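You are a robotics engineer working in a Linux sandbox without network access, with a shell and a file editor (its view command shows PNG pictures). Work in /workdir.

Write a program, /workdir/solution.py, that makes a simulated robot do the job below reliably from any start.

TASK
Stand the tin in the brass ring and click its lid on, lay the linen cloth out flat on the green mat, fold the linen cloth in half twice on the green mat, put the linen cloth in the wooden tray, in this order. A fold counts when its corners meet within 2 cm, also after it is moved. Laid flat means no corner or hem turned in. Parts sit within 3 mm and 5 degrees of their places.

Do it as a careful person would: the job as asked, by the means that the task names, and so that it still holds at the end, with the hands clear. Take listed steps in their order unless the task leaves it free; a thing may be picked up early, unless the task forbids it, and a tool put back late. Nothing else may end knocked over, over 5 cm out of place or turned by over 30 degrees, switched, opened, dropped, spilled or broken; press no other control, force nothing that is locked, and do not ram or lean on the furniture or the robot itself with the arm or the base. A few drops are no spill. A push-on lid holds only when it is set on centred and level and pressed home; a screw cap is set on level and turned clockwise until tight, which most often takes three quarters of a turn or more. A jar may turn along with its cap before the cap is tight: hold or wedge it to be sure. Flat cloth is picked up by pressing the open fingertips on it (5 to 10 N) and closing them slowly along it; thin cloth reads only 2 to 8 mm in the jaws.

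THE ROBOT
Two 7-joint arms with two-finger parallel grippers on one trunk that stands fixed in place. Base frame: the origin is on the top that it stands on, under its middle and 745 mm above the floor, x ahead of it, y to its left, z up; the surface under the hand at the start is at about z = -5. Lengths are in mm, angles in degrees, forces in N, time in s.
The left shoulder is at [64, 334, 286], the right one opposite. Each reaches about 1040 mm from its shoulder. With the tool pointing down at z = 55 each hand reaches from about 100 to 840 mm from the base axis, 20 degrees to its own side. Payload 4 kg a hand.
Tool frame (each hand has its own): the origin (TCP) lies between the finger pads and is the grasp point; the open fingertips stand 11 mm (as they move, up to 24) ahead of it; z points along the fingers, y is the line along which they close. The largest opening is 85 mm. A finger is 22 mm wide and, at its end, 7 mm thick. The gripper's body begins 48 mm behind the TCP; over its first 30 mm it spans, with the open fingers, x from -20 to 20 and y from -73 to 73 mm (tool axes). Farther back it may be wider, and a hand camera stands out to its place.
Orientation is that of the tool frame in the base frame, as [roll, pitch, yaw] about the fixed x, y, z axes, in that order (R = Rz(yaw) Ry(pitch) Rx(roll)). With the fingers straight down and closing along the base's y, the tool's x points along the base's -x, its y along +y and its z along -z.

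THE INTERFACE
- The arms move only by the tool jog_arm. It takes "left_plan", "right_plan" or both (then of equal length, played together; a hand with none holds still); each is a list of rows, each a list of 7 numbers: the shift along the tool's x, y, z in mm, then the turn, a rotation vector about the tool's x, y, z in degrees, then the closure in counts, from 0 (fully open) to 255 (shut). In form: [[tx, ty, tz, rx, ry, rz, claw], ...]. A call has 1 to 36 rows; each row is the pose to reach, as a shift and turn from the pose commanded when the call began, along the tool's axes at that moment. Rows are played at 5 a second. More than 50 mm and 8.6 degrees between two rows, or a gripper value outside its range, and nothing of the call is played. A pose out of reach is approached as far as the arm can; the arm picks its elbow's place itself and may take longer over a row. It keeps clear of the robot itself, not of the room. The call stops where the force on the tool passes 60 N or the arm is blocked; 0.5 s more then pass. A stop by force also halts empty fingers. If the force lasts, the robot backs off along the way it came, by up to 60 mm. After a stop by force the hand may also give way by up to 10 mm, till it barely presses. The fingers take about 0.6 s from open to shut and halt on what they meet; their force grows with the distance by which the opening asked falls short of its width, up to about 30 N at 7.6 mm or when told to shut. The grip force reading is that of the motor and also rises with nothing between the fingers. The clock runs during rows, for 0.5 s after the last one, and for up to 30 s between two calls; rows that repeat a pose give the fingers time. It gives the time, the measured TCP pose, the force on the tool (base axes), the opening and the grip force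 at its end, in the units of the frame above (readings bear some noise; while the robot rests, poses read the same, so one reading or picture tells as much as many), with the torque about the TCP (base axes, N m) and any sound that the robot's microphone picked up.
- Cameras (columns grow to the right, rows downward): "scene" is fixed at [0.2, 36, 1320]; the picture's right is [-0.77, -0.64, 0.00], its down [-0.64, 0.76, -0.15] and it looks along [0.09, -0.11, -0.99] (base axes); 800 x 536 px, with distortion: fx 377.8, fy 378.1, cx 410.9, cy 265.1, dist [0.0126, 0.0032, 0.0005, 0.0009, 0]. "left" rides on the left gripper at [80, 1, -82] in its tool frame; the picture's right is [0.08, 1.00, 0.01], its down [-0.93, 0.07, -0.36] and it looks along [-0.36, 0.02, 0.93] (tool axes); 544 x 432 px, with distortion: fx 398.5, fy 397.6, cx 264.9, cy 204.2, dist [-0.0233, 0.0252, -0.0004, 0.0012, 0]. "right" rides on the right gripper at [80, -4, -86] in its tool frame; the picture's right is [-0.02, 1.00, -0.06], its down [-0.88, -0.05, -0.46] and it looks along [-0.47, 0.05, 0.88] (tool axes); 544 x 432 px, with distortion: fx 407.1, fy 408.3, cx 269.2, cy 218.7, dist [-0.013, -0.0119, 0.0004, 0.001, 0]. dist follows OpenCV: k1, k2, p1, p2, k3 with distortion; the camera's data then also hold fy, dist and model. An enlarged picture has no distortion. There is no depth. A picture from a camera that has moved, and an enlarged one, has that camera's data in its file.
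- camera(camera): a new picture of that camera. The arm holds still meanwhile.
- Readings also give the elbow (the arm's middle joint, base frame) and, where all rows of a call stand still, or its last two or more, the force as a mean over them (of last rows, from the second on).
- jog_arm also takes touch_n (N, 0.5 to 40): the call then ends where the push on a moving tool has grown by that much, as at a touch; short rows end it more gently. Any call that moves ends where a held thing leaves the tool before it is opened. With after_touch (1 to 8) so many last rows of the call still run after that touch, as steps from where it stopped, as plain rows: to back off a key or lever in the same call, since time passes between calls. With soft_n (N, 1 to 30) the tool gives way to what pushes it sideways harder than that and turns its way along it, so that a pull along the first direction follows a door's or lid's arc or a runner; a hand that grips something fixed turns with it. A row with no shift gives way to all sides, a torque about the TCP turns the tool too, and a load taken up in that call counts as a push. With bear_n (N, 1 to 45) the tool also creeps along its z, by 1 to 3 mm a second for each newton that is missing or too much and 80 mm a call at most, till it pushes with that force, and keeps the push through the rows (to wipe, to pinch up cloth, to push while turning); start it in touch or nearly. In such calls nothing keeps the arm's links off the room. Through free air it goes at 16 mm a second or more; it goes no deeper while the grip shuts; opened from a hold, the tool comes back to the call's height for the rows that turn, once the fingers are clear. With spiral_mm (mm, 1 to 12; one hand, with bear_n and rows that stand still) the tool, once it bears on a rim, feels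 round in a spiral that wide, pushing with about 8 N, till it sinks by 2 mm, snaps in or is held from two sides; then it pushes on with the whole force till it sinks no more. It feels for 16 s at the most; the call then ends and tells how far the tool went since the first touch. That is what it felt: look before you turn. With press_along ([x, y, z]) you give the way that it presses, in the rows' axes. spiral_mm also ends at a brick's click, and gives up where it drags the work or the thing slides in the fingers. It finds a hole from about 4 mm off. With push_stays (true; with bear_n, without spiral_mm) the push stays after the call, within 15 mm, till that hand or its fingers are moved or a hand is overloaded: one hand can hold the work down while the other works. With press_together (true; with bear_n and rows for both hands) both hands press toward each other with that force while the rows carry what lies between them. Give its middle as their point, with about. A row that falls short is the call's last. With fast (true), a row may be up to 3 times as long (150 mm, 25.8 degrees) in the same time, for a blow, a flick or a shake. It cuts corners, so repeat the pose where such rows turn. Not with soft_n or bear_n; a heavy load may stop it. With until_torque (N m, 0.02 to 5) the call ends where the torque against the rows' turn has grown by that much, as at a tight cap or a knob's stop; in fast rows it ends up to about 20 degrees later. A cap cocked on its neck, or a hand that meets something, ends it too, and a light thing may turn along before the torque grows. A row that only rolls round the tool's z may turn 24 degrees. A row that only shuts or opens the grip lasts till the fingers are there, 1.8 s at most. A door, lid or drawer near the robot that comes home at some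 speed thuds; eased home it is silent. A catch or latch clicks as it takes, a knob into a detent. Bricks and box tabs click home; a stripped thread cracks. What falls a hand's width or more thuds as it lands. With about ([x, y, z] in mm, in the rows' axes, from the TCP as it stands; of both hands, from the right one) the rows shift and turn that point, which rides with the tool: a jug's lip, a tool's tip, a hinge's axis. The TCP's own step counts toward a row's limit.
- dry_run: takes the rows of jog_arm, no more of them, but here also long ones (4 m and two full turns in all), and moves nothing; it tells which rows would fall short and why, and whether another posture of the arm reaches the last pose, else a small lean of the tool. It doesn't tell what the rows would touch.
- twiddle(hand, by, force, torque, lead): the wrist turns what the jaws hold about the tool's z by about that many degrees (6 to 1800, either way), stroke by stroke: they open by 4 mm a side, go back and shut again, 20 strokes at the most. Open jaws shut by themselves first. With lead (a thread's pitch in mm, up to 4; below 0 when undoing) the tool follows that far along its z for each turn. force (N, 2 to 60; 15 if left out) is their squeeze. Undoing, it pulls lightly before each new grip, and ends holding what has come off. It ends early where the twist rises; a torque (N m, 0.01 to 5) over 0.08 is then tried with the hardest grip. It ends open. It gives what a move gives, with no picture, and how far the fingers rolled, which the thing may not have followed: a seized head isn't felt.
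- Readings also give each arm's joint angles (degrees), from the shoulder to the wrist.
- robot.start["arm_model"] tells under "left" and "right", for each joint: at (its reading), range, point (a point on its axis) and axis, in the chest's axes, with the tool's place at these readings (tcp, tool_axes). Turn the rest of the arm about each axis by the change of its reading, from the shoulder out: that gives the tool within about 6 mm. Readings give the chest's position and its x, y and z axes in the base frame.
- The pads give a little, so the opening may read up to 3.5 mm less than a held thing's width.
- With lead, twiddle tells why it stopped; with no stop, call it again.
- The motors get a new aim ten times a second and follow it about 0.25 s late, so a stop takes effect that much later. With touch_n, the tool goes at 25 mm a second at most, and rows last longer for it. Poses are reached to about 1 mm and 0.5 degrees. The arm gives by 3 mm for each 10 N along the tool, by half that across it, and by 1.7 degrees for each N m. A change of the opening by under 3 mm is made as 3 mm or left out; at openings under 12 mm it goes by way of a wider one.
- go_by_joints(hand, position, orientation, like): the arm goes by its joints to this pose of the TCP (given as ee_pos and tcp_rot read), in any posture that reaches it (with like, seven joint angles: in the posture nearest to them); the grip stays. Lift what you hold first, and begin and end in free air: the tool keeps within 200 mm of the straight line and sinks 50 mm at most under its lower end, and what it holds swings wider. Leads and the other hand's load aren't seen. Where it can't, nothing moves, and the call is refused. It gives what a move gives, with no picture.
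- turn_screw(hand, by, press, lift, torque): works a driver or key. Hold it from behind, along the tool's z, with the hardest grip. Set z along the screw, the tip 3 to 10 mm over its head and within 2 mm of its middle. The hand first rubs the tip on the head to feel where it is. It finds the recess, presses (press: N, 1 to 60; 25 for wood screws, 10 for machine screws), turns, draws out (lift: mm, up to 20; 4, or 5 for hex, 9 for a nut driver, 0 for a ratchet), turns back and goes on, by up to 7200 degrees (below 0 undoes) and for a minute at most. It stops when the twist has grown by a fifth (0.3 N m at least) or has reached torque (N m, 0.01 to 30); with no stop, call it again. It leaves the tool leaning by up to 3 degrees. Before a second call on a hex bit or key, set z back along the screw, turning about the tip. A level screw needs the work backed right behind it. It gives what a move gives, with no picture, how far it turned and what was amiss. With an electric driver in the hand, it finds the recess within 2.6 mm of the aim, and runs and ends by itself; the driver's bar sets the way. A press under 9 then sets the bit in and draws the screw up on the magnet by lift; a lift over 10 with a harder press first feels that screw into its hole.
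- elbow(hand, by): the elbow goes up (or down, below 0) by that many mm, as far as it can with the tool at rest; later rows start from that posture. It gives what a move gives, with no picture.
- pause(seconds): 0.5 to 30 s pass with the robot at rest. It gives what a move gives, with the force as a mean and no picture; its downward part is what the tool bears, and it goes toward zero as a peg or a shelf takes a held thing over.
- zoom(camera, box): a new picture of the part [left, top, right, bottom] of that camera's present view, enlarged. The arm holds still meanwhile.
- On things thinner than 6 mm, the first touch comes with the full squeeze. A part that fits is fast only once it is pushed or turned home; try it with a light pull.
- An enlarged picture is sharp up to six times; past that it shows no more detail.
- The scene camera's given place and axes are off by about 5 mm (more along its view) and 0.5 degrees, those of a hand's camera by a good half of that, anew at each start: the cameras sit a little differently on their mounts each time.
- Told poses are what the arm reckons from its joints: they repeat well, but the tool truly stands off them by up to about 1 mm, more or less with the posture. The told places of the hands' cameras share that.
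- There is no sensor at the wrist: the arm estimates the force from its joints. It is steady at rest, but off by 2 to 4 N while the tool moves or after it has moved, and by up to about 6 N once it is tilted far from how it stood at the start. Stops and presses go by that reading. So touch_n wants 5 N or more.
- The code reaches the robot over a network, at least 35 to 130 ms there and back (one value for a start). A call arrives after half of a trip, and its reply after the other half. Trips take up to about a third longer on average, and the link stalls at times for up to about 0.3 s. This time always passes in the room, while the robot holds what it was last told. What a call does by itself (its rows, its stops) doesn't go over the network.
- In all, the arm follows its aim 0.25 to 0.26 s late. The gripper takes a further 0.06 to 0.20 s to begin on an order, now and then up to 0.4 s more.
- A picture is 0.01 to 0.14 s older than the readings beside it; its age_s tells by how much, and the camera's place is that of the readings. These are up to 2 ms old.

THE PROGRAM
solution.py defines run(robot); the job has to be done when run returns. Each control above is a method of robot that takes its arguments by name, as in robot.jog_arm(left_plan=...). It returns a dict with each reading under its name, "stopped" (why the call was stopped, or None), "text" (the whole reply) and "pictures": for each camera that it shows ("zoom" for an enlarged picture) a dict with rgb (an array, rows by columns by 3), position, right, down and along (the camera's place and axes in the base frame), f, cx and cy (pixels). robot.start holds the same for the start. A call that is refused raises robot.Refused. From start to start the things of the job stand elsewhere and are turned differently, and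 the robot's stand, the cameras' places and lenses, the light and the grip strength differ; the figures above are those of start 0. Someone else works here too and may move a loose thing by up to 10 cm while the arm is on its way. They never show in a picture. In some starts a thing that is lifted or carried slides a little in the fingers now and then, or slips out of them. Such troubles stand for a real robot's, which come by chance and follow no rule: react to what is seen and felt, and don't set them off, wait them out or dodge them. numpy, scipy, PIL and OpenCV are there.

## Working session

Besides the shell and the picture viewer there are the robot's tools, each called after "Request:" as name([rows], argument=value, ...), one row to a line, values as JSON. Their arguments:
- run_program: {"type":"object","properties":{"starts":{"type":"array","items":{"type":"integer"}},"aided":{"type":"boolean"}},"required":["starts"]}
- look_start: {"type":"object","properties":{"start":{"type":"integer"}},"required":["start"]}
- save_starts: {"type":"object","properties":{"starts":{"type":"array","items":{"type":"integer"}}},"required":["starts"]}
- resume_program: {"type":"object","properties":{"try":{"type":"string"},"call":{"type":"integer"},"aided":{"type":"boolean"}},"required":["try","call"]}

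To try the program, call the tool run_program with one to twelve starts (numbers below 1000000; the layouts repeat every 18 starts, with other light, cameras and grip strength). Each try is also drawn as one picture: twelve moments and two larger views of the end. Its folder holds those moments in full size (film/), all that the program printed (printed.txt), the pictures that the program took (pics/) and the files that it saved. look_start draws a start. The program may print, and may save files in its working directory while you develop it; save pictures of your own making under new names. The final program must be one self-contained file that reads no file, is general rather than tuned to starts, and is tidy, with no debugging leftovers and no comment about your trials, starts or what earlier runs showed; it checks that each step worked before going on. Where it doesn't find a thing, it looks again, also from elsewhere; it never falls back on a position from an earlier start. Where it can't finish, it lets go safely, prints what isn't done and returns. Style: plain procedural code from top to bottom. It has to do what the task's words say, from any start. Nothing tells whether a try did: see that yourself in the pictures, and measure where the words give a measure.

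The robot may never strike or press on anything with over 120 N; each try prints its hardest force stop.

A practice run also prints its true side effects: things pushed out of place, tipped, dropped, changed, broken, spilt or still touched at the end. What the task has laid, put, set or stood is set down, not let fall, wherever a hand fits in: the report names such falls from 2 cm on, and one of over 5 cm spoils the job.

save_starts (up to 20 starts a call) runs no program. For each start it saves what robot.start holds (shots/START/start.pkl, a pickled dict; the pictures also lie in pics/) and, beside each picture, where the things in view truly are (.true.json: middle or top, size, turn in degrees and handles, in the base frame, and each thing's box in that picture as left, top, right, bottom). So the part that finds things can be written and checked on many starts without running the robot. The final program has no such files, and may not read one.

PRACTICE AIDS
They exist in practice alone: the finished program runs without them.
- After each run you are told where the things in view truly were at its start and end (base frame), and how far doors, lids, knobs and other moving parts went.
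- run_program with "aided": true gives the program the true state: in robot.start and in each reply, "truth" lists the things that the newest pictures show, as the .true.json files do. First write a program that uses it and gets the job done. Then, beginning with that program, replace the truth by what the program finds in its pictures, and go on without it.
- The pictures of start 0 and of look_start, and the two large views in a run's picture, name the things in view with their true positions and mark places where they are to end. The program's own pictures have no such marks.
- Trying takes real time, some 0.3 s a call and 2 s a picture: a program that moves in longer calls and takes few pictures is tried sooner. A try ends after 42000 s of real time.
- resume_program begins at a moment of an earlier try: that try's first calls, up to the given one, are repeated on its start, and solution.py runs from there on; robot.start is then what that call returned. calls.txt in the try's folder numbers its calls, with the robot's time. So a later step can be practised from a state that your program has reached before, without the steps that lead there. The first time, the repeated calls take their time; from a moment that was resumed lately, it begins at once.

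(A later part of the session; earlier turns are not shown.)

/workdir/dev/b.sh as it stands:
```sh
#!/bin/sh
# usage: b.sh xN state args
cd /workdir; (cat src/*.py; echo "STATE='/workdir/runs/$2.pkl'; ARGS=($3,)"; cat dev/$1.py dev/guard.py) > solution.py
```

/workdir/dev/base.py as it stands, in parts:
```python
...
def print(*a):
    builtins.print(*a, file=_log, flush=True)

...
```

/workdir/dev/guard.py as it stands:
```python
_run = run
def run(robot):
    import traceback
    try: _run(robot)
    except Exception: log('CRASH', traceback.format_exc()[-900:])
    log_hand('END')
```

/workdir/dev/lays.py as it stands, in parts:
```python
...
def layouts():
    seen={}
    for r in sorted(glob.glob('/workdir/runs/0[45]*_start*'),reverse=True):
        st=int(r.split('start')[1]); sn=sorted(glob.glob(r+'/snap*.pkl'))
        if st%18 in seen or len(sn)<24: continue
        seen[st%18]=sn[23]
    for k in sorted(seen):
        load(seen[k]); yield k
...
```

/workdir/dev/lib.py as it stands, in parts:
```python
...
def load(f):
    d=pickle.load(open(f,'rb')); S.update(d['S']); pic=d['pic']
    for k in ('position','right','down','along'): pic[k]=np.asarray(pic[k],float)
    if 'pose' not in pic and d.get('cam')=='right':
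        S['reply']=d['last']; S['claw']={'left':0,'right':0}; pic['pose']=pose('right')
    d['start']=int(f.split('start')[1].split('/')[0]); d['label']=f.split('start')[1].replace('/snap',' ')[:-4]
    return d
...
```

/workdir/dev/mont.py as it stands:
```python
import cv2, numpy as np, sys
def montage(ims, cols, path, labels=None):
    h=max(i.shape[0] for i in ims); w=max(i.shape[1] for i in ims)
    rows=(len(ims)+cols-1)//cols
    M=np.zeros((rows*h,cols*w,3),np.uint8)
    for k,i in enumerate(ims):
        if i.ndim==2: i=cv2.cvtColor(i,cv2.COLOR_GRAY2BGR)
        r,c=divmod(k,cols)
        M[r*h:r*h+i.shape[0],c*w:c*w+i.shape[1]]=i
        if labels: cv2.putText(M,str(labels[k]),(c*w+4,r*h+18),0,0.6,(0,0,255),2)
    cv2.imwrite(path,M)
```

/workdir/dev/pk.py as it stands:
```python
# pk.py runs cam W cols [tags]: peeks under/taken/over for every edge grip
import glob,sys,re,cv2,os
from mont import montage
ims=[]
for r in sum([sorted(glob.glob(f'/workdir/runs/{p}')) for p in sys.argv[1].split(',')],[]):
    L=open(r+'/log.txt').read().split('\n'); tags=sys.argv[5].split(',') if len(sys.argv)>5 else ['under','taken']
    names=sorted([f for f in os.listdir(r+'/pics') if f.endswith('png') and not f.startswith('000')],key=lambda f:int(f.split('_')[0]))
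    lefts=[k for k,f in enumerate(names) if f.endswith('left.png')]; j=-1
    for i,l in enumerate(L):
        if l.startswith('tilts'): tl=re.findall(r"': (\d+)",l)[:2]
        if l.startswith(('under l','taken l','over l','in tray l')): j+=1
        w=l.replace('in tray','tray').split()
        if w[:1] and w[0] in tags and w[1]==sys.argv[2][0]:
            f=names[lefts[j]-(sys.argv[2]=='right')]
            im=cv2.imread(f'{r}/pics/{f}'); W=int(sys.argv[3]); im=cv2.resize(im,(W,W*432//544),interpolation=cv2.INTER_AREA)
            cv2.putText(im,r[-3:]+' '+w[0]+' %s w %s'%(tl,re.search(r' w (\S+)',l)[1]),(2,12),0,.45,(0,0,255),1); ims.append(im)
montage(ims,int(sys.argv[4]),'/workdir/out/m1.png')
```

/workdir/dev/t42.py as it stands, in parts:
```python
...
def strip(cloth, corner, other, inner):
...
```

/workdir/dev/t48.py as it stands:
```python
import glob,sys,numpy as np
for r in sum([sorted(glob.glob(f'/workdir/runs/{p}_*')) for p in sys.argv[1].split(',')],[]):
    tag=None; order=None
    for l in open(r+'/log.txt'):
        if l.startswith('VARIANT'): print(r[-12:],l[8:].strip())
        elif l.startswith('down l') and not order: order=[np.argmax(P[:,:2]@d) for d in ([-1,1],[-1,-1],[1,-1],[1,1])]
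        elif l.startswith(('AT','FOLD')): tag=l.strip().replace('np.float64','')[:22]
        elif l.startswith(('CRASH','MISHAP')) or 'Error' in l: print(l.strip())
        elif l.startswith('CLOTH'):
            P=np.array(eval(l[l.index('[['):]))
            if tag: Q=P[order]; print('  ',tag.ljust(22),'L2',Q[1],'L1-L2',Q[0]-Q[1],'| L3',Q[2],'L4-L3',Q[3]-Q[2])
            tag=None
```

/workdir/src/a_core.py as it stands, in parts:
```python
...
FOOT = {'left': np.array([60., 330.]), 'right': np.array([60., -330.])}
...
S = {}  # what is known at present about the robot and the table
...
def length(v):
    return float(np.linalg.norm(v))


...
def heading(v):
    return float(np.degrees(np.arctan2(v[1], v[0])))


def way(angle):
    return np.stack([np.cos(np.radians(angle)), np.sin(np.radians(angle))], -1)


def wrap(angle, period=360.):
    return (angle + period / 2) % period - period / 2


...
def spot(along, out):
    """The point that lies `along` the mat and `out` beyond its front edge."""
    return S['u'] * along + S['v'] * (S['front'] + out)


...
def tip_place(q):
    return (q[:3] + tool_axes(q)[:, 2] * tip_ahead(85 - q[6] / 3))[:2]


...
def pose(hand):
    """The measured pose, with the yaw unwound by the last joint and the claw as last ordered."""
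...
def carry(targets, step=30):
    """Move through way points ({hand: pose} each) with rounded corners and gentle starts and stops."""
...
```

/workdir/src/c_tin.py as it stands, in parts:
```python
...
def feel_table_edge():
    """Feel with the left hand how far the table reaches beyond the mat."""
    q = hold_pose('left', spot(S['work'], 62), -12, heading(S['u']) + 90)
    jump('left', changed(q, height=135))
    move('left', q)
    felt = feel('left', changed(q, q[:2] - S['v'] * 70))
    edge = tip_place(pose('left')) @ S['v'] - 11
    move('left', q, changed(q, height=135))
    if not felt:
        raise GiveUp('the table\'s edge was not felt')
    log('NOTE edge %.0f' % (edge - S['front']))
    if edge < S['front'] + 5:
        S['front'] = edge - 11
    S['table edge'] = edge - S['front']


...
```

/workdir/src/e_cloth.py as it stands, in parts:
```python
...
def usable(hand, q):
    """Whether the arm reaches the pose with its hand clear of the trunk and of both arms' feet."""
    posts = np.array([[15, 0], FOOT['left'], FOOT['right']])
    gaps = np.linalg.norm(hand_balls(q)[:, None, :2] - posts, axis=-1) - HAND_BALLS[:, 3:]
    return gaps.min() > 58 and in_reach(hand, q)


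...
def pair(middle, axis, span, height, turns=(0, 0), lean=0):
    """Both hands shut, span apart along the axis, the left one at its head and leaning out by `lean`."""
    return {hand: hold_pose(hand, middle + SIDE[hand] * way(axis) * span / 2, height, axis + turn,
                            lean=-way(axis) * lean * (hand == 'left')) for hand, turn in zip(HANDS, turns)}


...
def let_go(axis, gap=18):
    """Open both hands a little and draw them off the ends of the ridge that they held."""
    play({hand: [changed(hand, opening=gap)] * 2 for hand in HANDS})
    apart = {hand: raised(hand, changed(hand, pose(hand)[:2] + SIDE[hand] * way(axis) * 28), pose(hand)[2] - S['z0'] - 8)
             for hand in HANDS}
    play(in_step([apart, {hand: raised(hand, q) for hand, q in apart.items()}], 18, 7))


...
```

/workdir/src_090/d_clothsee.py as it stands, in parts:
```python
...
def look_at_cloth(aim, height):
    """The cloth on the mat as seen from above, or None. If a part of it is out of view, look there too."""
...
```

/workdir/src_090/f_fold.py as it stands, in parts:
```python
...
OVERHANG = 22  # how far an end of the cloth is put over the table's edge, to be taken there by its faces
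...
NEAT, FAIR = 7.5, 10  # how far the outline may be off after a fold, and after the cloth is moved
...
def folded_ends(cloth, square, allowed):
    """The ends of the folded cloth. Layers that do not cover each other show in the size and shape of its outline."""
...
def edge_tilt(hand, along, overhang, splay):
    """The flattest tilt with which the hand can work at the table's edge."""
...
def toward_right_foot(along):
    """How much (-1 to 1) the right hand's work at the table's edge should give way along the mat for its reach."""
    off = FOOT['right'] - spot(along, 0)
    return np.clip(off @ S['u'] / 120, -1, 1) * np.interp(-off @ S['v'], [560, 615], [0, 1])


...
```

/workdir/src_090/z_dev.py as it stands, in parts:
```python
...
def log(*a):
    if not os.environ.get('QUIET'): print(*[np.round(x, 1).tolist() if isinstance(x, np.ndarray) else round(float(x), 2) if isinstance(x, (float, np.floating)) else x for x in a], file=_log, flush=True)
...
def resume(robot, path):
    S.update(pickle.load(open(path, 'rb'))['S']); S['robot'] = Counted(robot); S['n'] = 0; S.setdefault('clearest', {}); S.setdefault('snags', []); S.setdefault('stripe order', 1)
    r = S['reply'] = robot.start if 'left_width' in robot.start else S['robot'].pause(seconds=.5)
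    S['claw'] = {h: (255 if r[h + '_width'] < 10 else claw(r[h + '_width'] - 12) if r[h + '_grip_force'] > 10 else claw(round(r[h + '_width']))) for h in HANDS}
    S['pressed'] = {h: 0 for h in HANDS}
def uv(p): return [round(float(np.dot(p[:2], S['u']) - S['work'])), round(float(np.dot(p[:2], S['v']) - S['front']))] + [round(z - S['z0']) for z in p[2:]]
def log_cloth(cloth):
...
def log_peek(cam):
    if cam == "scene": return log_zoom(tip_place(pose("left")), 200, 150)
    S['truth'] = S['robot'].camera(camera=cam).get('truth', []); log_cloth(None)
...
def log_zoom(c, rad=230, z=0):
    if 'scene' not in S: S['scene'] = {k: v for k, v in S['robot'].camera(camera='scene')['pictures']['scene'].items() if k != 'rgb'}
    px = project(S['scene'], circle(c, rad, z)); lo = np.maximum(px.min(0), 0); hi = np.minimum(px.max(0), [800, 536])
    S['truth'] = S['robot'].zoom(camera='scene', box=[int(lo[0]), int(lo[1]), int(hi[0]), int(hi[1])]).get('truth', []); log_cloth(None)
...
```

```bash
cd /workdir/dev; cat t37.py t49.py; python3 t48.py 088 2>&1 | tail -30;  python3 t48.py 089 2>&1 | tail -30
```

```text
# layer corner offsets (L1 bottom .. L4 top) per stage
import glob,sys,re,numpy as np
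np.set_printoptions(linewidth=200,suppress=True)
R={'one':[],'two':[],'slid':[],'tray':[]}
for r in sum([sorted(glob.glob(f'/workdir/runs/{p}_*')) for p in sys.argv[1].split(',')],[]):
    tag=None; order=None
    for l in open(r+'/log.txt'):
        if l.startswith('FOLD1'): order=[np.argmax(P[:,:2]@d) for d in ([-1,1],[-1,-1],[1,-1],[1,1])]; tag='one'
        elif l.startswith('FOLD2'): tag='two'
        elif l.startswith('pushed'): tag='slid'
        elif l.startswith('TRAY'): tag='tray'
        elif l.startswith('CLOTH'):
            P=np.array(eval(l[l.index('[['):]),float)
            if tag and order:
                Q=P[order].copy()
                if tag in('slid','tray'): Q[:,:2]=np.stack([Q[:,1],-Q[:,0]],-1)
                G=np.linalg.norm(Q[:,None]-Q,axis=-1).max(); G2=np.linalg.norm(Q[:,None,:2]-Q[:,:2],axis=-1).max()
                row=np.r_[Q[0]-Q[1],Q[3]-Q[2],(Q[2]+Q[3]-Q[0]-Q[1])/2,G,G2]; R[tag].append(row)
                if tag in sys.argv[2]: print(r[-12:],tag.ljust(4),'L1-L2 %3d %3d %3d | L4-L3 %3d %3d %3d | top-low %3d %3d %3d | G %d %d'%tuple(row))
            tag=None
for k,v in R.items():
    v=np.array(v); m=np.median(v,0); print(k,len(v),'median',m.round(1),'\n     mad',(1.48*np.median(abs(v-m),0)).round(1))
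import glob,sys,re,numpy as np
rows=[]
for r in sum([sorted(glob.glob(f'/workdir/runs/{p}_*')) for p in sys.argv[1].split(',')],[]):
    tag=None; order=None; hist=[]
    for l in open(r+'/log.txt'):
        if l.startswith('FOLD1'):
            order=[np.argmax(P[:,:2]@d) for d in ([-1,1],[-1,-1],[1,-1],[1,1])]; tag='one'; row=dict(run=r.split('/')[-1].replace('_start',' '),flat=P[order],open=op,hist=''.join(hist)[-12:]); rows.append(row); hist=[]
        elif l.startswith('FOLD2'): tag='two'
        elif l.startswith('TRAY'): tag='tray'
        elif l.startswith('span'): hist.append(l.split()[2])
        elif l.startswith('smooth'): hist.append('s')
        elif l.startswith('square'): hist.append('q')
        elif l.startswith('CLOTH'):
            P=np.array(eval(l[l.index('[['):])); op=float(l.split()[1])
            if tag and order: row[tag]=P[order]
            tag=None
if __name__=='__main__':
  for x in sorted([x for x in rows if 'one' in x],key=lambda x:x['open']):
    Q=x['one']; F=x['flat']; G=lambda Q:'G%2d z%2d'%(np.linalg.norm(Q[:,None]-Q,axis=-1).max(),np.ptp(Q[:,2]))
    print(x['run'],'%.2f'%x['open'],'z %2d %2d %2d %2d'%tuple(F[:,2]),'| L1 %3d %3d L4 %3d %3d %3d |'%(*(Q[0]-Q[1])[:2],*(Q[3]-Q[2])),G(x['two']) if 'two' in x else ' '*7,G(x['tray']) if 'tray' in x else ' '*7,x['hist'])
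088_start206 {'s': '087_start206/snap52', 'p': '[[(186,h-25)],[(140,104)],[(95,65)],[(50,25)],[(26,8),(0,6)],[(100,100),(170,h+15),(216,h+15)],[(186,h-25),(50,25),(26,8),(0,6)]]'}
   AT air                 L2 [ 139 -280   32] L1-L2 [-20   3   7] | L3 [135  55  34] L4-L3 [-7 -2 -2]
   AT (186, (145.23715291 L2 [ 114 -285    2] L1-L2 [-23   6  -1] | L3 [102  47  -5] L4-L3 [-7 -1  0]
   AT (140, 104)          L2 [ 112 -289    1] L1-L2 [-21  17   0] | L3 [108  32 -20] L4-L3 [-11   2  -2]
   AT (95, 65)            L2 [ 111 -291    1] L1-L2 [-18  16   0] | L3 [106  37 -15] L4-L3 [-14  -2  -4]
   AT (50, 25)            L2 [ 119 -300    1] L1-L2 [-33  19   0] | L3 [105  36  -6] L4-L3 [-15  -2  -5]
   AT (0, 6)              L2 [  73 -308    1] L1-L2 [-23  18   0] | L3 [62 30  0] L4-L3 [-9 -2 -9]
   AT (216, (185.23715291 L2 [ 136 -282   34] L1-L2 [-15  13  13] | L3 [129  54  34] L4-L3 [-9 -1 -2]
   AT (0, 6)              L2 [  72 -307    1] L1-L2 [-23  19   0] | L3 [59 31  1] L4-L3 [ -9  -1 -10]
   FOLD1                  L2 [  72 -307    1] L1-L2 [-23  19   0] | L3 [59 31  0] L4-L3 [-9 -1 -8]
```

```bash
cd /workdir; for s in 217 216 210; do echo == $s; grep -n -E "snap|^AT air|FOLD1|^down l" runs/090_start$s/log.txt | grep -B6 -m1 "AT air" | cut -c1-80; done
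```

```text
== 217
212:  snap 53 cloth call 347 t 834.5
219:  snap 54 cloth call 361 t 866.9
220:  snap 55 cloth call 363 t 869.0
224:  snap 56 slant call 365 t 872.4
225:  snap 57 slant call 367 t 879.9
227:down l t 902.1 rt 1049 call 374 [205.4, 24.5, 16.1, 135.9, 0.1, -0.1, 129.0]
231:AT air
== 216
171:  snap 41 cloth call 273 t 671.8
178:  snap 42 cloth call 287 t 705.4
179:  snap 43 cloth call 289 t 707.4
183:  snap 44 slant call 291 t 710.7
184:  snap 45 slant call 293 t 716.8
186:down l t 738.7 rt 1002 call 300 [222.9, 23.6, 18.5, 139.2, -0.2, -0.2, 129.0
190:AT air
== 210
291:  snap 51 cloth call 487 t 1158.4
298:  snap 52 cloth call 501 t 1190.9
305:  snap 53 cloth call 515 t 1222.4
309:  snap 54 slant call 517 t 1226.0
310:  snap 55 slant call 519 t 1232.9
312:down l t 1255.4 rt 1731 call 526 [200.5, -74.8, 17.2, 127.2, 0.1, 0.1, 129.0
316:AT air
```

```bash
cd /workdir; sed -n 374,384p runs/090_start217/calls.txt; echo; sed -n 300,308p runs/090_start216/calls.txt; echo;  sed -n 526,533p runs/090_start210/calls.txt
cat > dev/x30.py <<'EOF'
def variant():
    n = len([d for d in os.listdir('/workdir/runs') if d[:3].isdigit() and int(d[:3]) >= ARGS[0] and os.path.exists('/workdir/runs/%s/film.png' % d)])
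    V = eval(open('/workdir/dev/variants.txt').read())[n]; log('VARIANT', V); return V
def see(tag):
    log('AT', tag); log_zoom((tip_place(pose('left')) + tip_place(pose('right'))) / 2 + S['u'] * 50, 230, 60)
def run(robot):
    V = variant()
    resume(robot, '/workdir/runs/%s.pkl' % V['s']); S['leeway'] = 99; S['side'] = 338
    log_cloth(None); log('down l')
    L, R = tip_place(pose('left')), tip_place(pose('right'))
    air, span = (L + R) / 2, length(L - R); across = heading(S['u']) - 90 + wrap(heading(L - R) - heading(S['u']) + 90)
    rest = air - way(across + 90) * 215 - S['v'] * 25
    def at(d, v, height, turn=0):
        left = rest + way(across + 90) * d + S['v'] * v + way(across) * span / 2
        return pair(left - way(across + turn) * span / 2, across + turn, span, height, (0, 180))
    see('air')
    for path in eval(V['p'], {'h': 169}):
        carry([at(*p) for p in path], V.get('step', 18)); see(path[-1])
        if V.get('peek'): log_peek('left')
    let_go(across)
    log('FOLD1')
    cloth = look_at_cloth(rest + S['u'] * 65 + S['v'] * 15, 500)
    folded_ends(cloth, False, NEAT)
EOF
cat > dev/variants.txt <<'EOF'
[dict(s='090_start217/snap55', peek=1, p='[[(185,21,h-25)],[(162,19,124)],[(140,16,104)],[(95,11,65)],[(49,6,25)],[(26,3,8),(0,0,6)]]'),
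dict(s='090_start217/snap55', p='[[(185,21,h-25),(49,6,25),(26,3,8),(0,0,6)]]'),
dict(s='090_start217/snap55', p='[[(280,25,h+15)],[(262,24,h-18),(190,20,h-38),(49,6,25),(26,3,8),(0,0,6)]]'),
dict(s='090_start217/snap55', p='[[(260,-25,h+15)],[(240,-25,h-20),(180,-22,h-45),(49,-3,25),(26,0,8),(0,0,6)]]'),
]
EOF
sh dev/b.sh x30 none 91
```

```text
374 902.1 s jog_arm
375 909.9 s jog_arm
376 913.1 s jog_arm
377 918.3 s jog_arm
378 918.4 s camera
379 923.4 s jog_arm
380 924.9 s jog_arm
381 927.2 s jog_arm
382 929.9 s go_by_joints
383 931.2 s jog_arm
384 933.3 s go_by_joints

300 738.7 s jog_arm
301 751.1 s jog_arm
302 754.4 s jog_arm
303 759.2 s jog_arm
304 759.3 s camera
305 764.3 s jog_arm
306 765.7 s jog_arm
307 767.9 s jog_arm
308 770.5 s go_by_joints

526 1266.5 s jog_arm
527 1271.2 s jog_arm
528 1271.3 s camera
529 1276.2 s jog_arm
530 1277.4 s jog_arm
531 1279.5 s jog_arm
532 1282.6 s go_by_joints
533 1284.0 s jog_arm
```

Request:
resume_program(try="090_start217", call=377, aided=true)

```text
start 217: the program ran to its end; ended at 944 s after 27 calls; force stops 0; side effects: none; picture: runs/091_start217/film.png
truly, at the start (base frame, mm): wooden tray middle [588.0, -295.0, 5.0], turned 134.0 degrees; wax tin middle [569.0, -322.0, 15.0], turned 134.0 degrees; tin lid middle [515.0, -250.0, 5.0], turned 134.0 degrees; linen cloth middle [436.0, -510.0, 15.0], its own corners [[452.0, -484.0, -7.0], [451.0, -386.0, -3.0], [346.0, -565.0, -7.0], [467.0, -601.0, 3.0]], 27% lying open; green mat top [59.0, -36.0, -7.0], turned 134.0 degrees; wooden tray top [559.0, -265.0, -1.0], turned 134.0 degrees; metal furniture bar middle [499.0, -657.0, 3.0], turned 127.0 degrees; spring quoin middle [434.0, -676.0, 10.0], turned 157.0 degrees; letter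 i block middle [555.0, -537.0, 4.0], turned 110.0 degrees; wooden reglet middle [590.0, -638.0, 3.0], turned 151.0 degrees; star block middle [653.0, -540.0, 3.0], turned 112.0 degrees; letter b block middle [705.0, -620.0, 4.0], turned 158.0 degrees; type chase middle [703.0, -791.0, 5.0], turned 146.0 degrees
truly, at the end (base frame, mm): wooden tray middle [588.0, -295.0, 5.0], turned 134.0 degrees; wax tin middle [653.0, -392.0, 15.0], turned 134.0 degrees; tin lid middle [653.0, -392.0, 27.0], turned 134.0 degrees; linen cloth middle [352.0, -49.0, -6.0], its own corners [[176.0, -103.0, -7.0], [441.0, 85.0, -13.0], [424.0, 118.0, -9.0], [173.0, -100.0, -6.0]], 50% lying open; green mat top [59.0, -36.0, -7.0], turned 134.0 degrees; wooden tray top [560.0, -266.0, -1.0], turned 134.0 degrees
```

Request:
resume_program(try="090_start217", call=377, aided=true)

```text
start 217: the program ran to its end; ended at 935 s after 11 calls; force stops 0; side effects: none; picture: runs/092_start217/film.png
truly, at the start (base frame, mm): wooden tray middle [588.0, -295.0, 5.0], turned 134.0 degrees; wax tin middle [569.0, -322.0, 15.0], turned 134.0 degrees; tin lid middle [515.0, -250.0, 5.0], turned 134.0 degrees; linen cloth middle [436.0, -510.0, 15.0], its own corners [[452.0, -484.0, -7.0], [451.0, -386.0, -3.0], [346.0, -565.0, -7.0], [467.0, -601.0, 3.0]], 27% lying open; green mat top [59.0, -36.0, -7.0], turned 134.0 degrees; wooden tray top [559.0, -265.0, -1.0], turned 134.0 degrees; metal furniture bar middle [499.0, -657.0, 3.0], turned 127.0 degrees; spring quoin middle [434.0, -676.0, 10.0], turned 157.0 degrees; letter i block middle [555.0, -537.0, 4.0], turned 110.0 degrees; wooden reglet middle [590.0, -638.0, 3.0], turned 151.0 degrees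; star block middle [653.0, -540.0, 3.0], turned 112.0 degrees; letter b block middle [705.0, -620.0, 4.0], turned 158.0 degrees; type chase middle [703.0, -791.0, 5.0], turned 146.0 degrees
truly, at the end (base frame, mm): wooden tray middle [588.0, -295.0, 5.0], turned 134.0 degrees; wax tin middle [653.0, -392.0, 15.0], turned 134.0 degrees; tin lid middle [653.0, -392.0, 27.0], turned 134.0 degrees; linen cloth middle [352.0, -49.0, -6.0], its own corners [[178.0, -103.0, -7.0], [442.0, 84.0, -14.0], [424.0, 117.0, -10.0], [174.0, -100.0, -7.0]], 50% lying open; green mat top [59.0, -36.0, -7.0], turned 134.0 degrees; wooden tray top [560.0, -266.0, -1.0], turned 134.0 degrees
```

Request:
resume_program(try="090_start217", call=377, aided=true)

```text
start 217: the program ran to its end; ended at 939 s after 13 calls; force stops 0; side effects: none; picture: runs/093_start217/film.png
truly, at the start (base frame, mm): wooden tray middle [588.0, -295.0, 5.0], turned 134.0 degrees; wax tin middle [569.0, -322.0, 15.0], turned 134.0 degrees; tin lid middle [515.0, -250.0, 5.0], turned 134.0 degrees; linen cloth middle [436.0, -510.0, 15.0], its own corners [[452.0, -484.0, -7.0], [451.0, -386.0, -3.0], [346.0, -565.0, -7.0], [467.0, -601.0, 3.0]], 27% lying open; green mat top [59.0, -36.0, -7.0], turned 134.0 degrees; wooden tray top [559.0, -265.0, -1.0], turned 134.0 degrees; metal furniture bar middle [499.0, -657.0, 3.0], turned 127.0 degrees; spring quoin middle [434.0, -676.0, 10.0], turned 157.0 degrees; letter i block middle [555.0, -537.0, 4.0], turned 110.0 degrees; wooden reglet middle [590.0, -638.0, 3.0], turned 151.0 degrees; star block middle [653.0, -540.0, 3.0], turned 112.0 degrees; letter b block middle [705.0, -620.0, 4.0], turned 158.0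 degrees; type chase middle [703.0, -791.0, 5.0], turned 146.0 degrees
truly, at the end (base frame, mm): wooden tray middle [588.0, -295.0, 5.0], turned 134.0 degrees; wax tin middle [653.0, -392.0, 15.0], turned 134.0 degrees; tin lid middle [653.0, -392.0, 27.0], turned 134.0 degrees; linen cloth middle [352.0, -48.0, -7.0], its own corners [[175.0, -104.0, -7.0], [426.0, 116.0, -19.0], [426.0, 119.0, -16.0], [175.0, -100.0, -7.0]], 50% lying open; green mat top [59.0, -36.0, -7.0], turned 134.0 degrees; wooden tray top [560.0, -266.0, -1.0], turned 134.0 degrees
```

Request:
resume_program(try="090_start217", call=377, aided=true)

```text
start 217: the program ran to its end; ended at 938 s after 13 calls; force stops 0; side effects: none; picture: runs/094_start217/film.png
truly, at the start (base frame, mm): wooden tray middle [588.0, -295.0, 5.0], turned 134.0 degrees; wax tin middle [569.0, -322.0, 15.0], turned 134.0 degrees; tin lid middle [515.0, -250.0, 5.0], turned 134.0 degrees; linen cloth middle [436.0, -510.0, 15.0], its own corners [[452.0, -484.0, -7.0], [451.0, -386.0, -3.0], [346.0, -565.0, -7.0], [467.0, -601.0, 3.0]], 27% lying open; green mat top [59.0, -36.0, -7.0], turned 134.0 degrees; wooden tray top [559.0, -265.0, -1.0], turned 134.0 degrees; metal furniture bar middle [499.0, -657.0, 3.0], turned 127.0 degrees; spring quoin middle [434.0, -676.0, 10.0], turned 157.0 degrees; letter i block middle [555.0, -537.0, 4.0], turned 110.0 degrees; wooden reglet middle [590.0, -638.0, 3.0], turned 151.0 degrees; star block middle [653.0, -540.0, 3.0], turned 112.0 degrees; letter b block middle [705.0, -620.0, 4.0], turned 158.0 degrees; type chase middle [703.0, -791.0, 5.0], turned 146.0 degrees
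truly, at the end (base frame, mm): wooden tray middle [588.0, -295.0, 5.0], turned 134.0 degrees; wax tin middle [653.0, -392.0, 15.0], turned 134.0 degrees; tin lid middle [653.0, -392.0, 27.0], turned 134.0 degrees; linen cloth middle [351.0, -49.0, -7.0], its own corners [[174.0, -106.0, -7.0], [425.0, 116.0, -17.0], [426.0, 119.0, -15.0], [174.0, -101.0, -7.0]], 50% lying open; green mat top [59.0, -36.0, -7.0], turned 134.0 degrees; wooden tray top [560.0, -266.0, -1.0], turned 134.0 degrees
```

```bash
cd /workdir; cat > dev/t53.py <<'EOF'
import glob,sys,numpy as np
for r in sum([sorted(glob.glob(f'/workdir/runs/{p}_*')) for p in sys.argv[1].split(',')],[]):
    tag=None
    for l in open(r+'/log.txt'):
        if l.startswith('VARIANT'): print(r[-12:],l[8:].strip())
        elif l.startswith(('AT','FOLD')): tag=l.strip().replace('np.float64','')[:22]
        elif l.startswith(('CRASH','MISHAP','NOTE')) or 'Error' in l: print('  ',l.strip())
        elif l.startswith('CLOTH'):
            P=np.array(eval(l[l.index('[['):]))
            if tag: print('  ',tag.ljust(22),'front',*P[P[:,1]>-120],'rear',*P[P[:,1]<=-120], l.split()[1:4])
            tag=None
EOF
python3 dev/t53.py 091,092,093,094; ls runs/091_start217/pics | grep png | tr '\n' ' '; cd dev; python3 pk.py '091*' left 400 4 2>&1 | tail -3
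```

```text
091_start217 {'s': '090_start217/snap55', 'peek': 1, 'p': '[[(185,21,h-25)],[(162,19,124)],[(140,16,104)],[(95,11,65)],[(49,6,25)],[(26,3,8),(0,0,6)]]'}
   AT air                 front [121  52  28] [121  58  30] rear [ 130 -277   32] [ 131 -274   32] ['0.1', 'top', '198']
   AT (185, 21, 144)      front [85 49 -6] [101  52  -4] rear [ 107 -281    0] [ 113 -278    0] ['0.15', 'top', '160']
   AT (162, 19, 124)      front [ 83  41 -16] [104  46 -20] rear [ 106 -281    0] [ 108 -278    0] ['0.21', 'top', '140']
   AT (140, 16, 104)      front [ 87  29 -26] [111  39 -26] rear [ 108 -285    0] [ 110 -281    0] ['0.27', 'top', '120']
   AT (95, 11, 65)        front [ 78  27 -26] [120  40 -10] rear [ 111 -288    0] [ 112 -285    0] ['0.38', 'top', '80']
   AT (49, 6, 25)         front [ 61  25 -20] [ 98  32 -22] rear [ 112 -290    0] [ 121 -291    0] ['0.46', 'top', '40']
   AT (0, 0, 6)           front [25 21 -6] [60 31 -2] rear [  71 -301    0] [  74 -302    2] ['0.49', 'top', '22']
   FOLD1                  front [24 20 -6] [60 31 -2] rear [  70 -302    0] [  74 -302    2] ['0.5', 'top', '14']
   NOTE excess [-1.0, 0.0] wavy 3 blunt 2 gap 37
092_start217 {'s': '090_start217/snap55', 'p': '[[(185,21,h-25),(49,6,25),(26,3,8),(0,0,6)]]'}
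   AT air                 front [121  52  28] [121  58  30] rear [ 130 -277   32] [ 131 -274   32] ['0.1', 'top', '198']
   AT (0, 0, 6)           front [23 20 -6] [58 31 -2] rear [  69 -300    0] [  74 -301    0] ['0.48', 'top', '22']
   FOLD1                  front [23 20 -6] [59 30 -2] rear [  69 -300    0] [  74 -301    0] ['0.5', 'top', '14']
   NOTE excess [-0.0, 1.0] wavy 3 blunt 2 gap 38
093_start217 {'s': '090_start217/snap55', 'p': '[[(280,25,h+15)],[(262,24,h-18),(190,20,h-38),(49,6,25),(26,3,8),(0,0,6)]]'}
   AT air                 front [121  52  28] [121  58  30] rear [ 130 -277   32] [ 131 -274   32] ['0.1', 'top', '198']
   AT (280, 25, 184)      front [186  54  32] [186  60  34] rear [ 195 -274   34] [ 196 -272   34] ['0.1', 'top', '200']
   AT (0, 0, 6)           front [ 56  31 -12] [59 33 -8] rear [  70 -303    0] [  72 -301    0] ['0.48', 'top', '22']
   FOLD1                  front [ 57  31 -12] [59 33 -8] rear [  70 -303    0] [  73 -300    0] ['0.5', 'top', '8']
   NOTE excess [-0.0, -0.0] wavy 3 blunt 3 gap 4
094_start217 {'s': '090_start217/snap55', 'p': '[[(260,-25,h+15)],[(240,-25,h-20),(180,-22,h-45),(49,-3,25),(26,0,8),(0,0,6)]]'}
   AT air                 front [121  52  28] [121  58  30] rear [ 130 -277   32] [ 131 -274   32] ['0.1', 'top', '198']
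   AT (260, -25, 184)     front [165   4  32] [165  10  34] rear [ 175 -325   32] [ 177 -322   32] ['0.1', 'top', '200']
   AT (0, 0, 6)           front [58 30 -8] [59 33 -6] rear [  69 -305    0] [  73 -302    0] ['0.48', 'top', '22']
   FOLD1                  front [ 58  30 -10] [59 33 -8] rear [  69 -305    0] [  73 -302    0] ['0.5', 'top', '10']
   NOTE excess [-1.0, -0.0] wavy 3 blunt 4 gap 5
428_scene.png 429_zoom.png 431_zoom.png 432_left.png 434_zoom.png 435_left.png 437_zoom.png 438_left.png 440_zoom.png 441_left.png 443_zoom.png 444_left.png 446_zoom.png 447_left.png 454_right.png   File "/workdir/dev/mont.py", line 3, in montage
    h=max(i.shape[0] for i in ims); w=max(i.shape[1] for i in ims)
ValueError: max() iterable argument is empty
```

```bash
cd /workdir/dev; python3 - <<'EOF'
import cv2,glob
from mont import montage
import inspect; print(inspect.getsource(montage))
ims=[cv2.resize(cv2.imread(f),(450,357)) for f in sorted(glob.glob('/workdir/runs/091_start217/pics/*_left.png'))]
import numpy as np
cv2.imwrite('/workdir/out/m1.png',np.vstack([np.hstack(ims[:3]),np.hstack(ims[3:6])]))
EOF
```

```text
def montage(ims, cols, path, labels=None):
    h=max(i.shape[0] for i in ims); w=max(i.shape[1] for i in ims)
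    rows=(len(ims)+cols-1)//cols
    M=np.zeros((rows*h,cols*w,3),np.uint8)
    for k,i in enumerate(ims):
        if i.ndim==2: i=cv2.cvtColor(i,cv2.COLOR_GRAY2BGR)
        r,c=divmod(k,cols)
        M[r*h:r*h+i.shape[0],c*w:c*w+i.shape[1]]=i
        if labels: cv2.putText(M,str(labels[k]),(c*w+4,r*h+18),0,0.6,(0,0,255),2)
    cv2.imwrite(path,M)
```

View /workdir/out/m1.png

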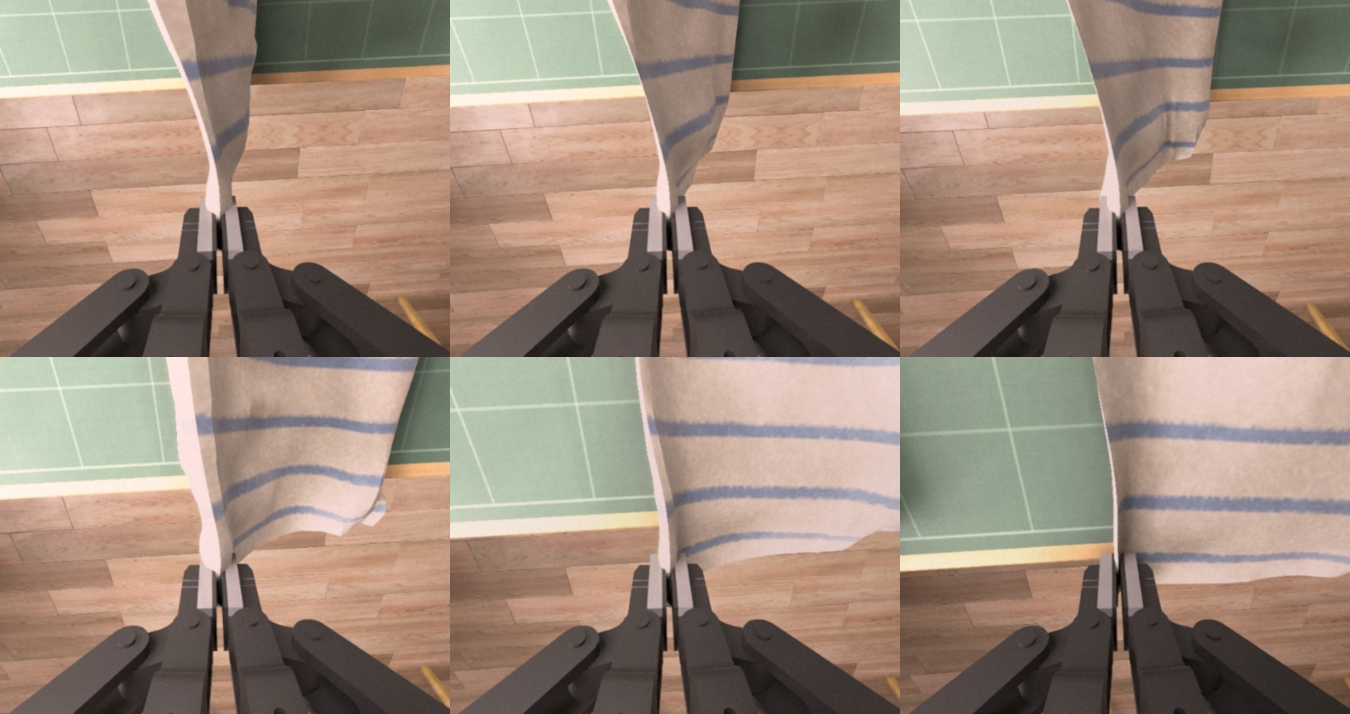

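```bash
cd /workdir/dev; cat > t54.py <<'EOF'
import os; os.environ['QUIET']='1'
from lib import *
seen={}
for r in sorted(glob.glob('/workdir/runs/0[789]*_start*'),reverse=True):
    st=int(r.split('start')[1])
    fs=sorted(glob.glob(r+'/snap3[0-9].pkl'))
    if st%18 in seen or not fs: continue
    d=pickle.load(open(fs[-1],'rb'))
    if 'table edge' in d['S']: seen[st%18]=d['S']
pickle.dump(seen,open('/workdir/dev/layouts.pkl','wb'))
for k in sorted(seen):
    S.update(seen[k]); S['side']=338; span=312; turns=(0,180)
    half, along = S['side'] / 2, S['work'] - 84 + 55 * toward_right_foot(S['work'] - 35)
    less = np.interp(edge_tilt('right', along, OVERHANG, 0), [20, 26], [8, 6])
    rest = spot(along, S['table edge'] + OVERHANG - less - half)
    across = heading(S['u']) - 90 - np.degrees(less / half)
    out=[]
    for dv in (-35,-25,0,25):
        def ok(d):
            P=pair(rest+way(across+90)*d+S['v']*dv,across,span,half-15,turns)
            return usable('right',P['right']), usable('left',P['left'])
        out.append([next((d-5 for d in range(0,400,5) if not ok(d)[i]),400) for i in (0,1)])
    print(k,'rest',uv(rest),'trunk',uv([0,0]),'lfoot',uv(FOOT['left']),out)
EOF
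python3 t54.py
```

```text
0 rest [-84, -143] trunk [313, -351] lfoot [485, -63] [[255, 400], [255, 400], [270, 400], [300, 400]]
1 rest [-84, -142] trunk [266, -358] lfoot [464, -88] [[210, 400], [215, 400], [230, 400], [265, 400]]
2 rest [-84, -143] trunk [301, -376] lfoot [505, -110] [[250, 400], [260, 400], [285, 400], [335, 400]]
3 rest [-45, -144] trunk [288, -389] lfoot [429, -84] [[205, 400], [215, 400], [255, 400], [400, 400]]
4 rest [-84, -142] trunk [344, -356] lfoot [563, -102] [[290, 400], [290, 400], [310, 400], [345, 400]]
5 rest [-84, -143] trunk [341, -315] lfoot [554, -56] [[285, 400], [285, 400], [285, 400], [290, 400]]
6 rest [-63, -145] trunk [299, -366] lfoot [454, -68] [[220, 400], [225, 400], [250, 400], [290, 400]]
7 rest [-84, -143] trunk [288, -335] lfoot [493, -70] [[230, 400], [230, 400], [235, 400], [255, 400]]
8 rest [-84, -143] trunk [330, -336] lfoot [573, -104] [[275, 400], [275, 400], [280, 400], [295, 400]]
9 rest [-84, -141] trunk [342, -395] lfoot [594, -174] [[310, 400], [325, 400], [365, 400], [400, 400]]
10 rest [-84, -142] trunk [277, -310] lfoot [519, -78] [[225, 400], [220, 400], [220, 400], [225, 400]]
11 rest [-84, -142] trunk [342, -360] lfoot [565, -109] [[290, 400], [290, 400], [310, 400], [345, 400]]
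12 rest [-84, -143] trunk [332, -298] lfoot [558, -50] [[280, 400], [280, 400], [275, 400], [275, 400]]
13 rest [-84, -142] trunk [306, -330] lfoot [548, -98] [[250, 400], [250, 400], [255, 400], [270, 400]]
14 rest [-84, -141] trunk [345, -329] lfoot [565, -76] [[285, 400], [285, 400], [290, 400], [305, 400]]
15 rest [-69, -145] trunk [314, -373] lfoot [487, -86] [[245, 400], [255, 400], [280, 400], [330, 400]]
16 rest [-84, -143] trunk [355, -355] lfoot [591, -117] [[300, 400], [305, 400], [315, 400], [350, 400]]
17 rest [-139, -145] trunk [104, -607] lfoot [414, -478] [[400, 400], [400, 400], [400, 400], [400, 400]]
```

```bash
cd /workdir; cat > dev/variants.txt <<'EOF'
[dict(s='090_start217/snap55', p='[[(210,-30,h+15)],[(208,-30,h-12),(165,-30,140),(112,-24,104),(62,-12,65),(20,-3,25),(8,0,10),(0,0,6)]]'),
dict(s='090_start217/snap55', p='[[(210,0,h+15)],[(208,0,h-12),(165,0,140),(112,0,104),(62,0,65),(20,0,25),(8,0,10),(0,0,6)]]'),
dict(s='090_start217/snap55', p='[[(210,25,h+15)],[(208,25,h-12),(165,20,140),(112,13,104),(62,7,65),(20,2,25),(8,0,10),(0,0,6)]]'),
dict(s='090_start217/snap55', p='[[(210,-30,h+15)],[(185,-30,h-25),(49,-6,25),(26,-3,8),(0,0,6)]]'),
dict(s='090_start217/snap55', p='[[(210,-35,h+15)],[(210,-35,h-12),(160,-35,h-30)],[(100,-20,85)],[(30,0,22),(14,0,8),(0,0,6)]]'),
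]
EOF
sh dev/b.sh x30 none 95
```

```text
(no output)
```

Request:
resume_program(try="090_start217", call=377, aided=true)

```text
start 217: the program ran to its end; ended at 938 s after 13 calls; force stops 0; side effects: none; picture: runs/095_start217/film.png
truly, at the start (base frame, mm): wooden tray middle [588.0, -295.0, 5.0], turned 134.0 degrees; wax tin middle [569.0, -322.0, 15.0], turned 134.0 degrees; tin lid middle [515.0, -250.0, 5.0], turned 134.0 degrees; linen cloth middle [436.0, -510.0, 15.0], its own corners [[452.0, -484.0, -7.0], [451.0, -386.0, -3.0], [346.0, -565.0, -7.0], [467.0, -601.0, 3.0]], 27% lying open; green mat top [59.0, -36.0, -7.0], turned 134.0 degrees; wooden tray top [559.0, -265.0, -1.0], turned 134.0 degrees; metal furniture bar middle [499.0, -657.0, 3.0], turned 127.0 degrees; spring quoin middle [434.0, -676.0, 10.0], turned 157.0 degrees; letter i block middle [555.0, -537.0, 4.0], turned 110.0 degrees; wooden reglet middle [590.0, -638.0, 3.0], turned 151.0 degrees; star block middle [653.0, -540.0, 3.0], turned 112.0 degrees; letter b block middle [705.0, -620.0, 4.0], turned 158.0 degrees; type chase middle [703.0, -791.0, 5.0], turned 146.0 degrees
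truly, at the end (base frame, mm): wooden tray middle [588.0, -295.0, 5.0], turned 134.0 degrees; wax tin middle [653.0, -392.0, 15.0], turned 134.0 degrees; tin lid middle [653.0, -392.0, 27.0], turned 134.0 degrees; linen cloth middle [350.0, -49.0, -7.0], its own corners [[173.0, -106.0, -7.0], [423.0, 116.0, -16.0], [425.0, 119.0, -15.0], [174.0, -101.0, -7.0]], 50% lying open; green mat top [59.0, -36.0, -7.0], turned 134.0 degrees; wooden tray top [560.0, -266.0, -1.0], turned 134.0 degrees
```

Request:
resume_program(try="090_start217", call=377, aided=true)

```text
start 217: the program ran to its end; ended at 937 s after 13 calls; force stops 0; side effects: none; picture: runs/096_start217/film.png
truly, at the start (base frame, mm): wooden tray middle [588.0, -295.0, 5.0], turned 134.0 degrees; wax tin middle [569.0, -322.0, 15.0], turned 134.0 degrees; tin lid middle [515.0, -250.0, 5.0], turned 134.0 degrees; linen cloth middle [436.0, -510.0, 15.0], its own corners [[452.0, -484.0, -7.0], [451.0, -386.0, -3.0], [346.0, -565.0, -7.0], [467.0, -601.0, 3.0]], 27% lying open; green mat top [59.0, -36.0, -7.0], turned 134.0 degrees; wooden tray top [559.0, -265.0, -1.0], turned 134.0 degrees; metal furniture bar middle [499.0, -657.0, 3.0], turned 127.0 degrees; spring quoin middle [434.0, -676.0, 10.0], turned 157.0 degrees; letter i block middle [555.0, -537.0, 4.0], turned 110.0 degrees; wooden reglet middle [590.0, -638.0, 3.0], turned 151.0 degrees; star block middle [653.0, -540.0, 3.0], turned 112.0 degrees; letter b block middle [705.0, -620.0, 4.0], turned 158.0 degrees; type chase middle [703.0, -791.0, 5.0], turned 146.0 degrees
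truly, at the end (base frame, mm): wooden tray middle [588.0, -295.0, 5.0], turned 134.0 degrees; wax tin middle [653.0, -392.0, 15.0], turned 134.0 degrees; tin lid middle [653.0, -392.0, 27.0], turned 134.0 degrees; linen cloth middle [352.0, -49.0, -7.0], its own corners [[174.0, -106.0, -7.0], [425.0, 116.0, -17.0], [426.0, 119.0, -14.0], [175.0, -101.0, -7.0]], 50% lying open; green mat top [59.0, -36.0, -7.0], turned 134.0 degrees; wooden tray top [560.0, -266.0, -1.0], turned 134.0 degrees
```

Request:
resume_program(try="090_start217", call=377, aided=true)

```text
start 217: the program ran to its end; ended at 937 s after 13 calls; force stops 0; side effects: none; picture: runs/097_start217/film.png
truly, at the start (base frame, mm): wooden tray middle [588.0, -295.0, 5.0], turned 134.0 degrees; wax tin middle [569.0, -322.0, 15.0], turned 134.0 degrees; tin lid middle [515.0, -250.0, 5.0], turned 134.0 degrees; linen cloth middle [436.0, -510.0, 15.0], its own corners [[452.0, -484.0, -7.0], [451.0, -386.0, -3.0], [346.0, -565.0, -7.0], [467.0, -601.0, 3.0]], 27% lying open; green mat top [59.0, -36.0, -7.0], turned 134.0 degrees; wooden tray top [559.0, -265.0, -1.0], turned 134.0 degrees; metal furniture bar middle [499.0, -657.0, 3.0], turned 127.0 degrees; spring quoin middle [434.0, -676.0, 10.0], turned 157.0 degrees; letter i block middle [555.0, -537.0, 4.0], turned 110.0 degrees; wooden reglet middle [590.0, -638.0, 3.0], turned 151.0 degrees; star block middle [653.0, -540.0, 3.0], turned 112.0 degrees; letter b block middle [705.0, -620.0, 4.0], turned 158.0 degrees; type chase middle [703.0, -791.0, 5.0], turned 146.0 degrees
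truly, at the end (base frame, mm): wooden tray middle [588.0, -295.0, 5.0], turned 134.0 degrees; wax tin middle [653.0, -392.0, 15.0], turned 134.0 degrees; tin lid middle [653.0, -392.0, 27.0], turned 134.0 degrees; linen cloth middle [352.0, -48.0, -7.0], its own corners [[175.0, -104.0, -7.0], [425.0, 116.0, -20.0], [426.0, 119.0, -16.0], [175.0, -101.0, -7.0]], 50% lying open; green mat top [59.0, -36.0, -7.0], turned 134.0 degrees; wooden tray top [560.0, -266.0, -1.0], turned 134.0 degrees
```

Request:
resume_program(try="090_start217", call=377, aided=true)

```text
start 217: the program ran to its end; ended at 937 s after 13 calls; force stops 0; side effects: none; picture: runs/098_start217/film.png
truly, at the start (base frame, mm): wooden tray middle [588.0, -295.0, 5.0], turned 134.0 degrees; wax tin middle [569.0, -322.0, 15.0], turned 134.0 degrees; tin lid middle [515.0, -250.0, 5.0], turned 134.0 degrees; linen cloth middle [436.0, -510.0, 15.0], its own corners [[452.0, -484.0, -7.0], [451.0, -386.0, -3.0], [346.0, -565.0, -7.0], [467.0, -601.0, 3.0]], 27% lying open; green mat top [59.0, -36.0, -7.0], turned 134.0 degrees; wooden tray top [559.0, -265.0, -1.0], turned 134.0 degrees; metal furniture bar middle [499.0, -657.0, 3.0], turned 127.0 degrees; spring quoin middle [434.0, -676.0, 10.0], turned 157.0 degrees; letter i block middle [555.0, -537.0, 4.0], turned 110.0 degrees; wooden reglet middle [590.0, -638.0, 3.0], turned 151.0 degrees; star block middle [653.0, -540.0, 3.0], turned 112.0 degrees; letter b block middle [705.0, -620.0, 4.0], turned 158.0 degrees; type chase middle [703.0, -791.0, 5.0], turned 146.0 degrees
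truly, at the end (base frame, mm): wooden tray middle [588.0, -295.0, 5.0], turned 134.0 degrees; wax tin middle [653.0, -392.0, 15.0], turned 134.0 degrees; tin lid middle [653.0, -392.0, 27.0], turned 134.0 degrees; linen cloth middle [350.0, -50.0, -6.0], its own corners [[173.0, -108.0, -7.0], [434.0, 100.0, 2.0], [433.0, 112.0, -11.0], [174.0, -102.0, -7.0]], 50% lying open; green mat top [59.0, -36.0, -7.0], turned 134.0 degrees; wooden tray top [560.0, -266.0, -1.0], turned 134.0 degrees
```

Request:
resume_program(try="090_start217", call=377, aided=true)

```text
start 217: the program ran to its end; ended at 941 s after 17 calls; force stops 0; side effects: none; picture: runs/099_start217/film.png
truly, at the start (base frame, mm): wooden tray middle [588.0, -295.0, 5.0], turned 134.0 degrees; wax tin middle [569.0, -322.0, 15.0], turned 134.0 degrees; tin lid middle [515.0, -250.0, 5.0], turned 134.0 degrees; linen cloth middle [436.0, -510.0, 15.0], its own corners [[452.0, -484.0, -7.0], [451.0, -386.0, -3.0], [346.0, -565.0, -7.0], [467.0, -601.0, 3.0]], 27% lying open; green mat top [59.0, -36.0, -7.0], turned 134.0 degrees; wooden tray top [559.0, -265.0, -1.0], turned 134.0 degrees; metal furniture bar middle [499.0, -657.0, 3.0], turned 127.0 degrees; spring quoin middle [434.0, -676.0, 10.0], turned 157.0 degrees; letter i block middle [555.0, -537.0, 4.0], turned 110.0 degrees; wooden reglet middle [590.0, -638.0, 3.0], turned 151.0 degrees; star block middle [653.0, -540.0, 3.0], turned 112.0 degrees; letter b block middle [705.0, -620.0, 4.0], turned 158.0 degrees; type chase middle [703.0, -791.0, 5.0], turned 146.0 degrees
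truly, at the end (base frame, mm): wooden tray middle [588.0, -295.0, 5.0], turned 134.0 degrees; wax tin middle [653.0, -392.0, 15.0], turned 134.0 degrees; tin lid middle [653.0, -392.0, 27.0], turned 134.0 degrees; linen cloth middle [350.0, -49.0, -7.0], its own corners [[172.0, -106.0, -7.0], [421.0, 114.0, -15.0], [425.0, 118.0, -16.0], [173.0, -100.0, -7.0]], 51% lying open; green mat top [59.0, -36.0, -7.0], turned 134.0 degrees; wooden tray top [560.0, -266.0, -1.0], turned 134.0 degrees
```

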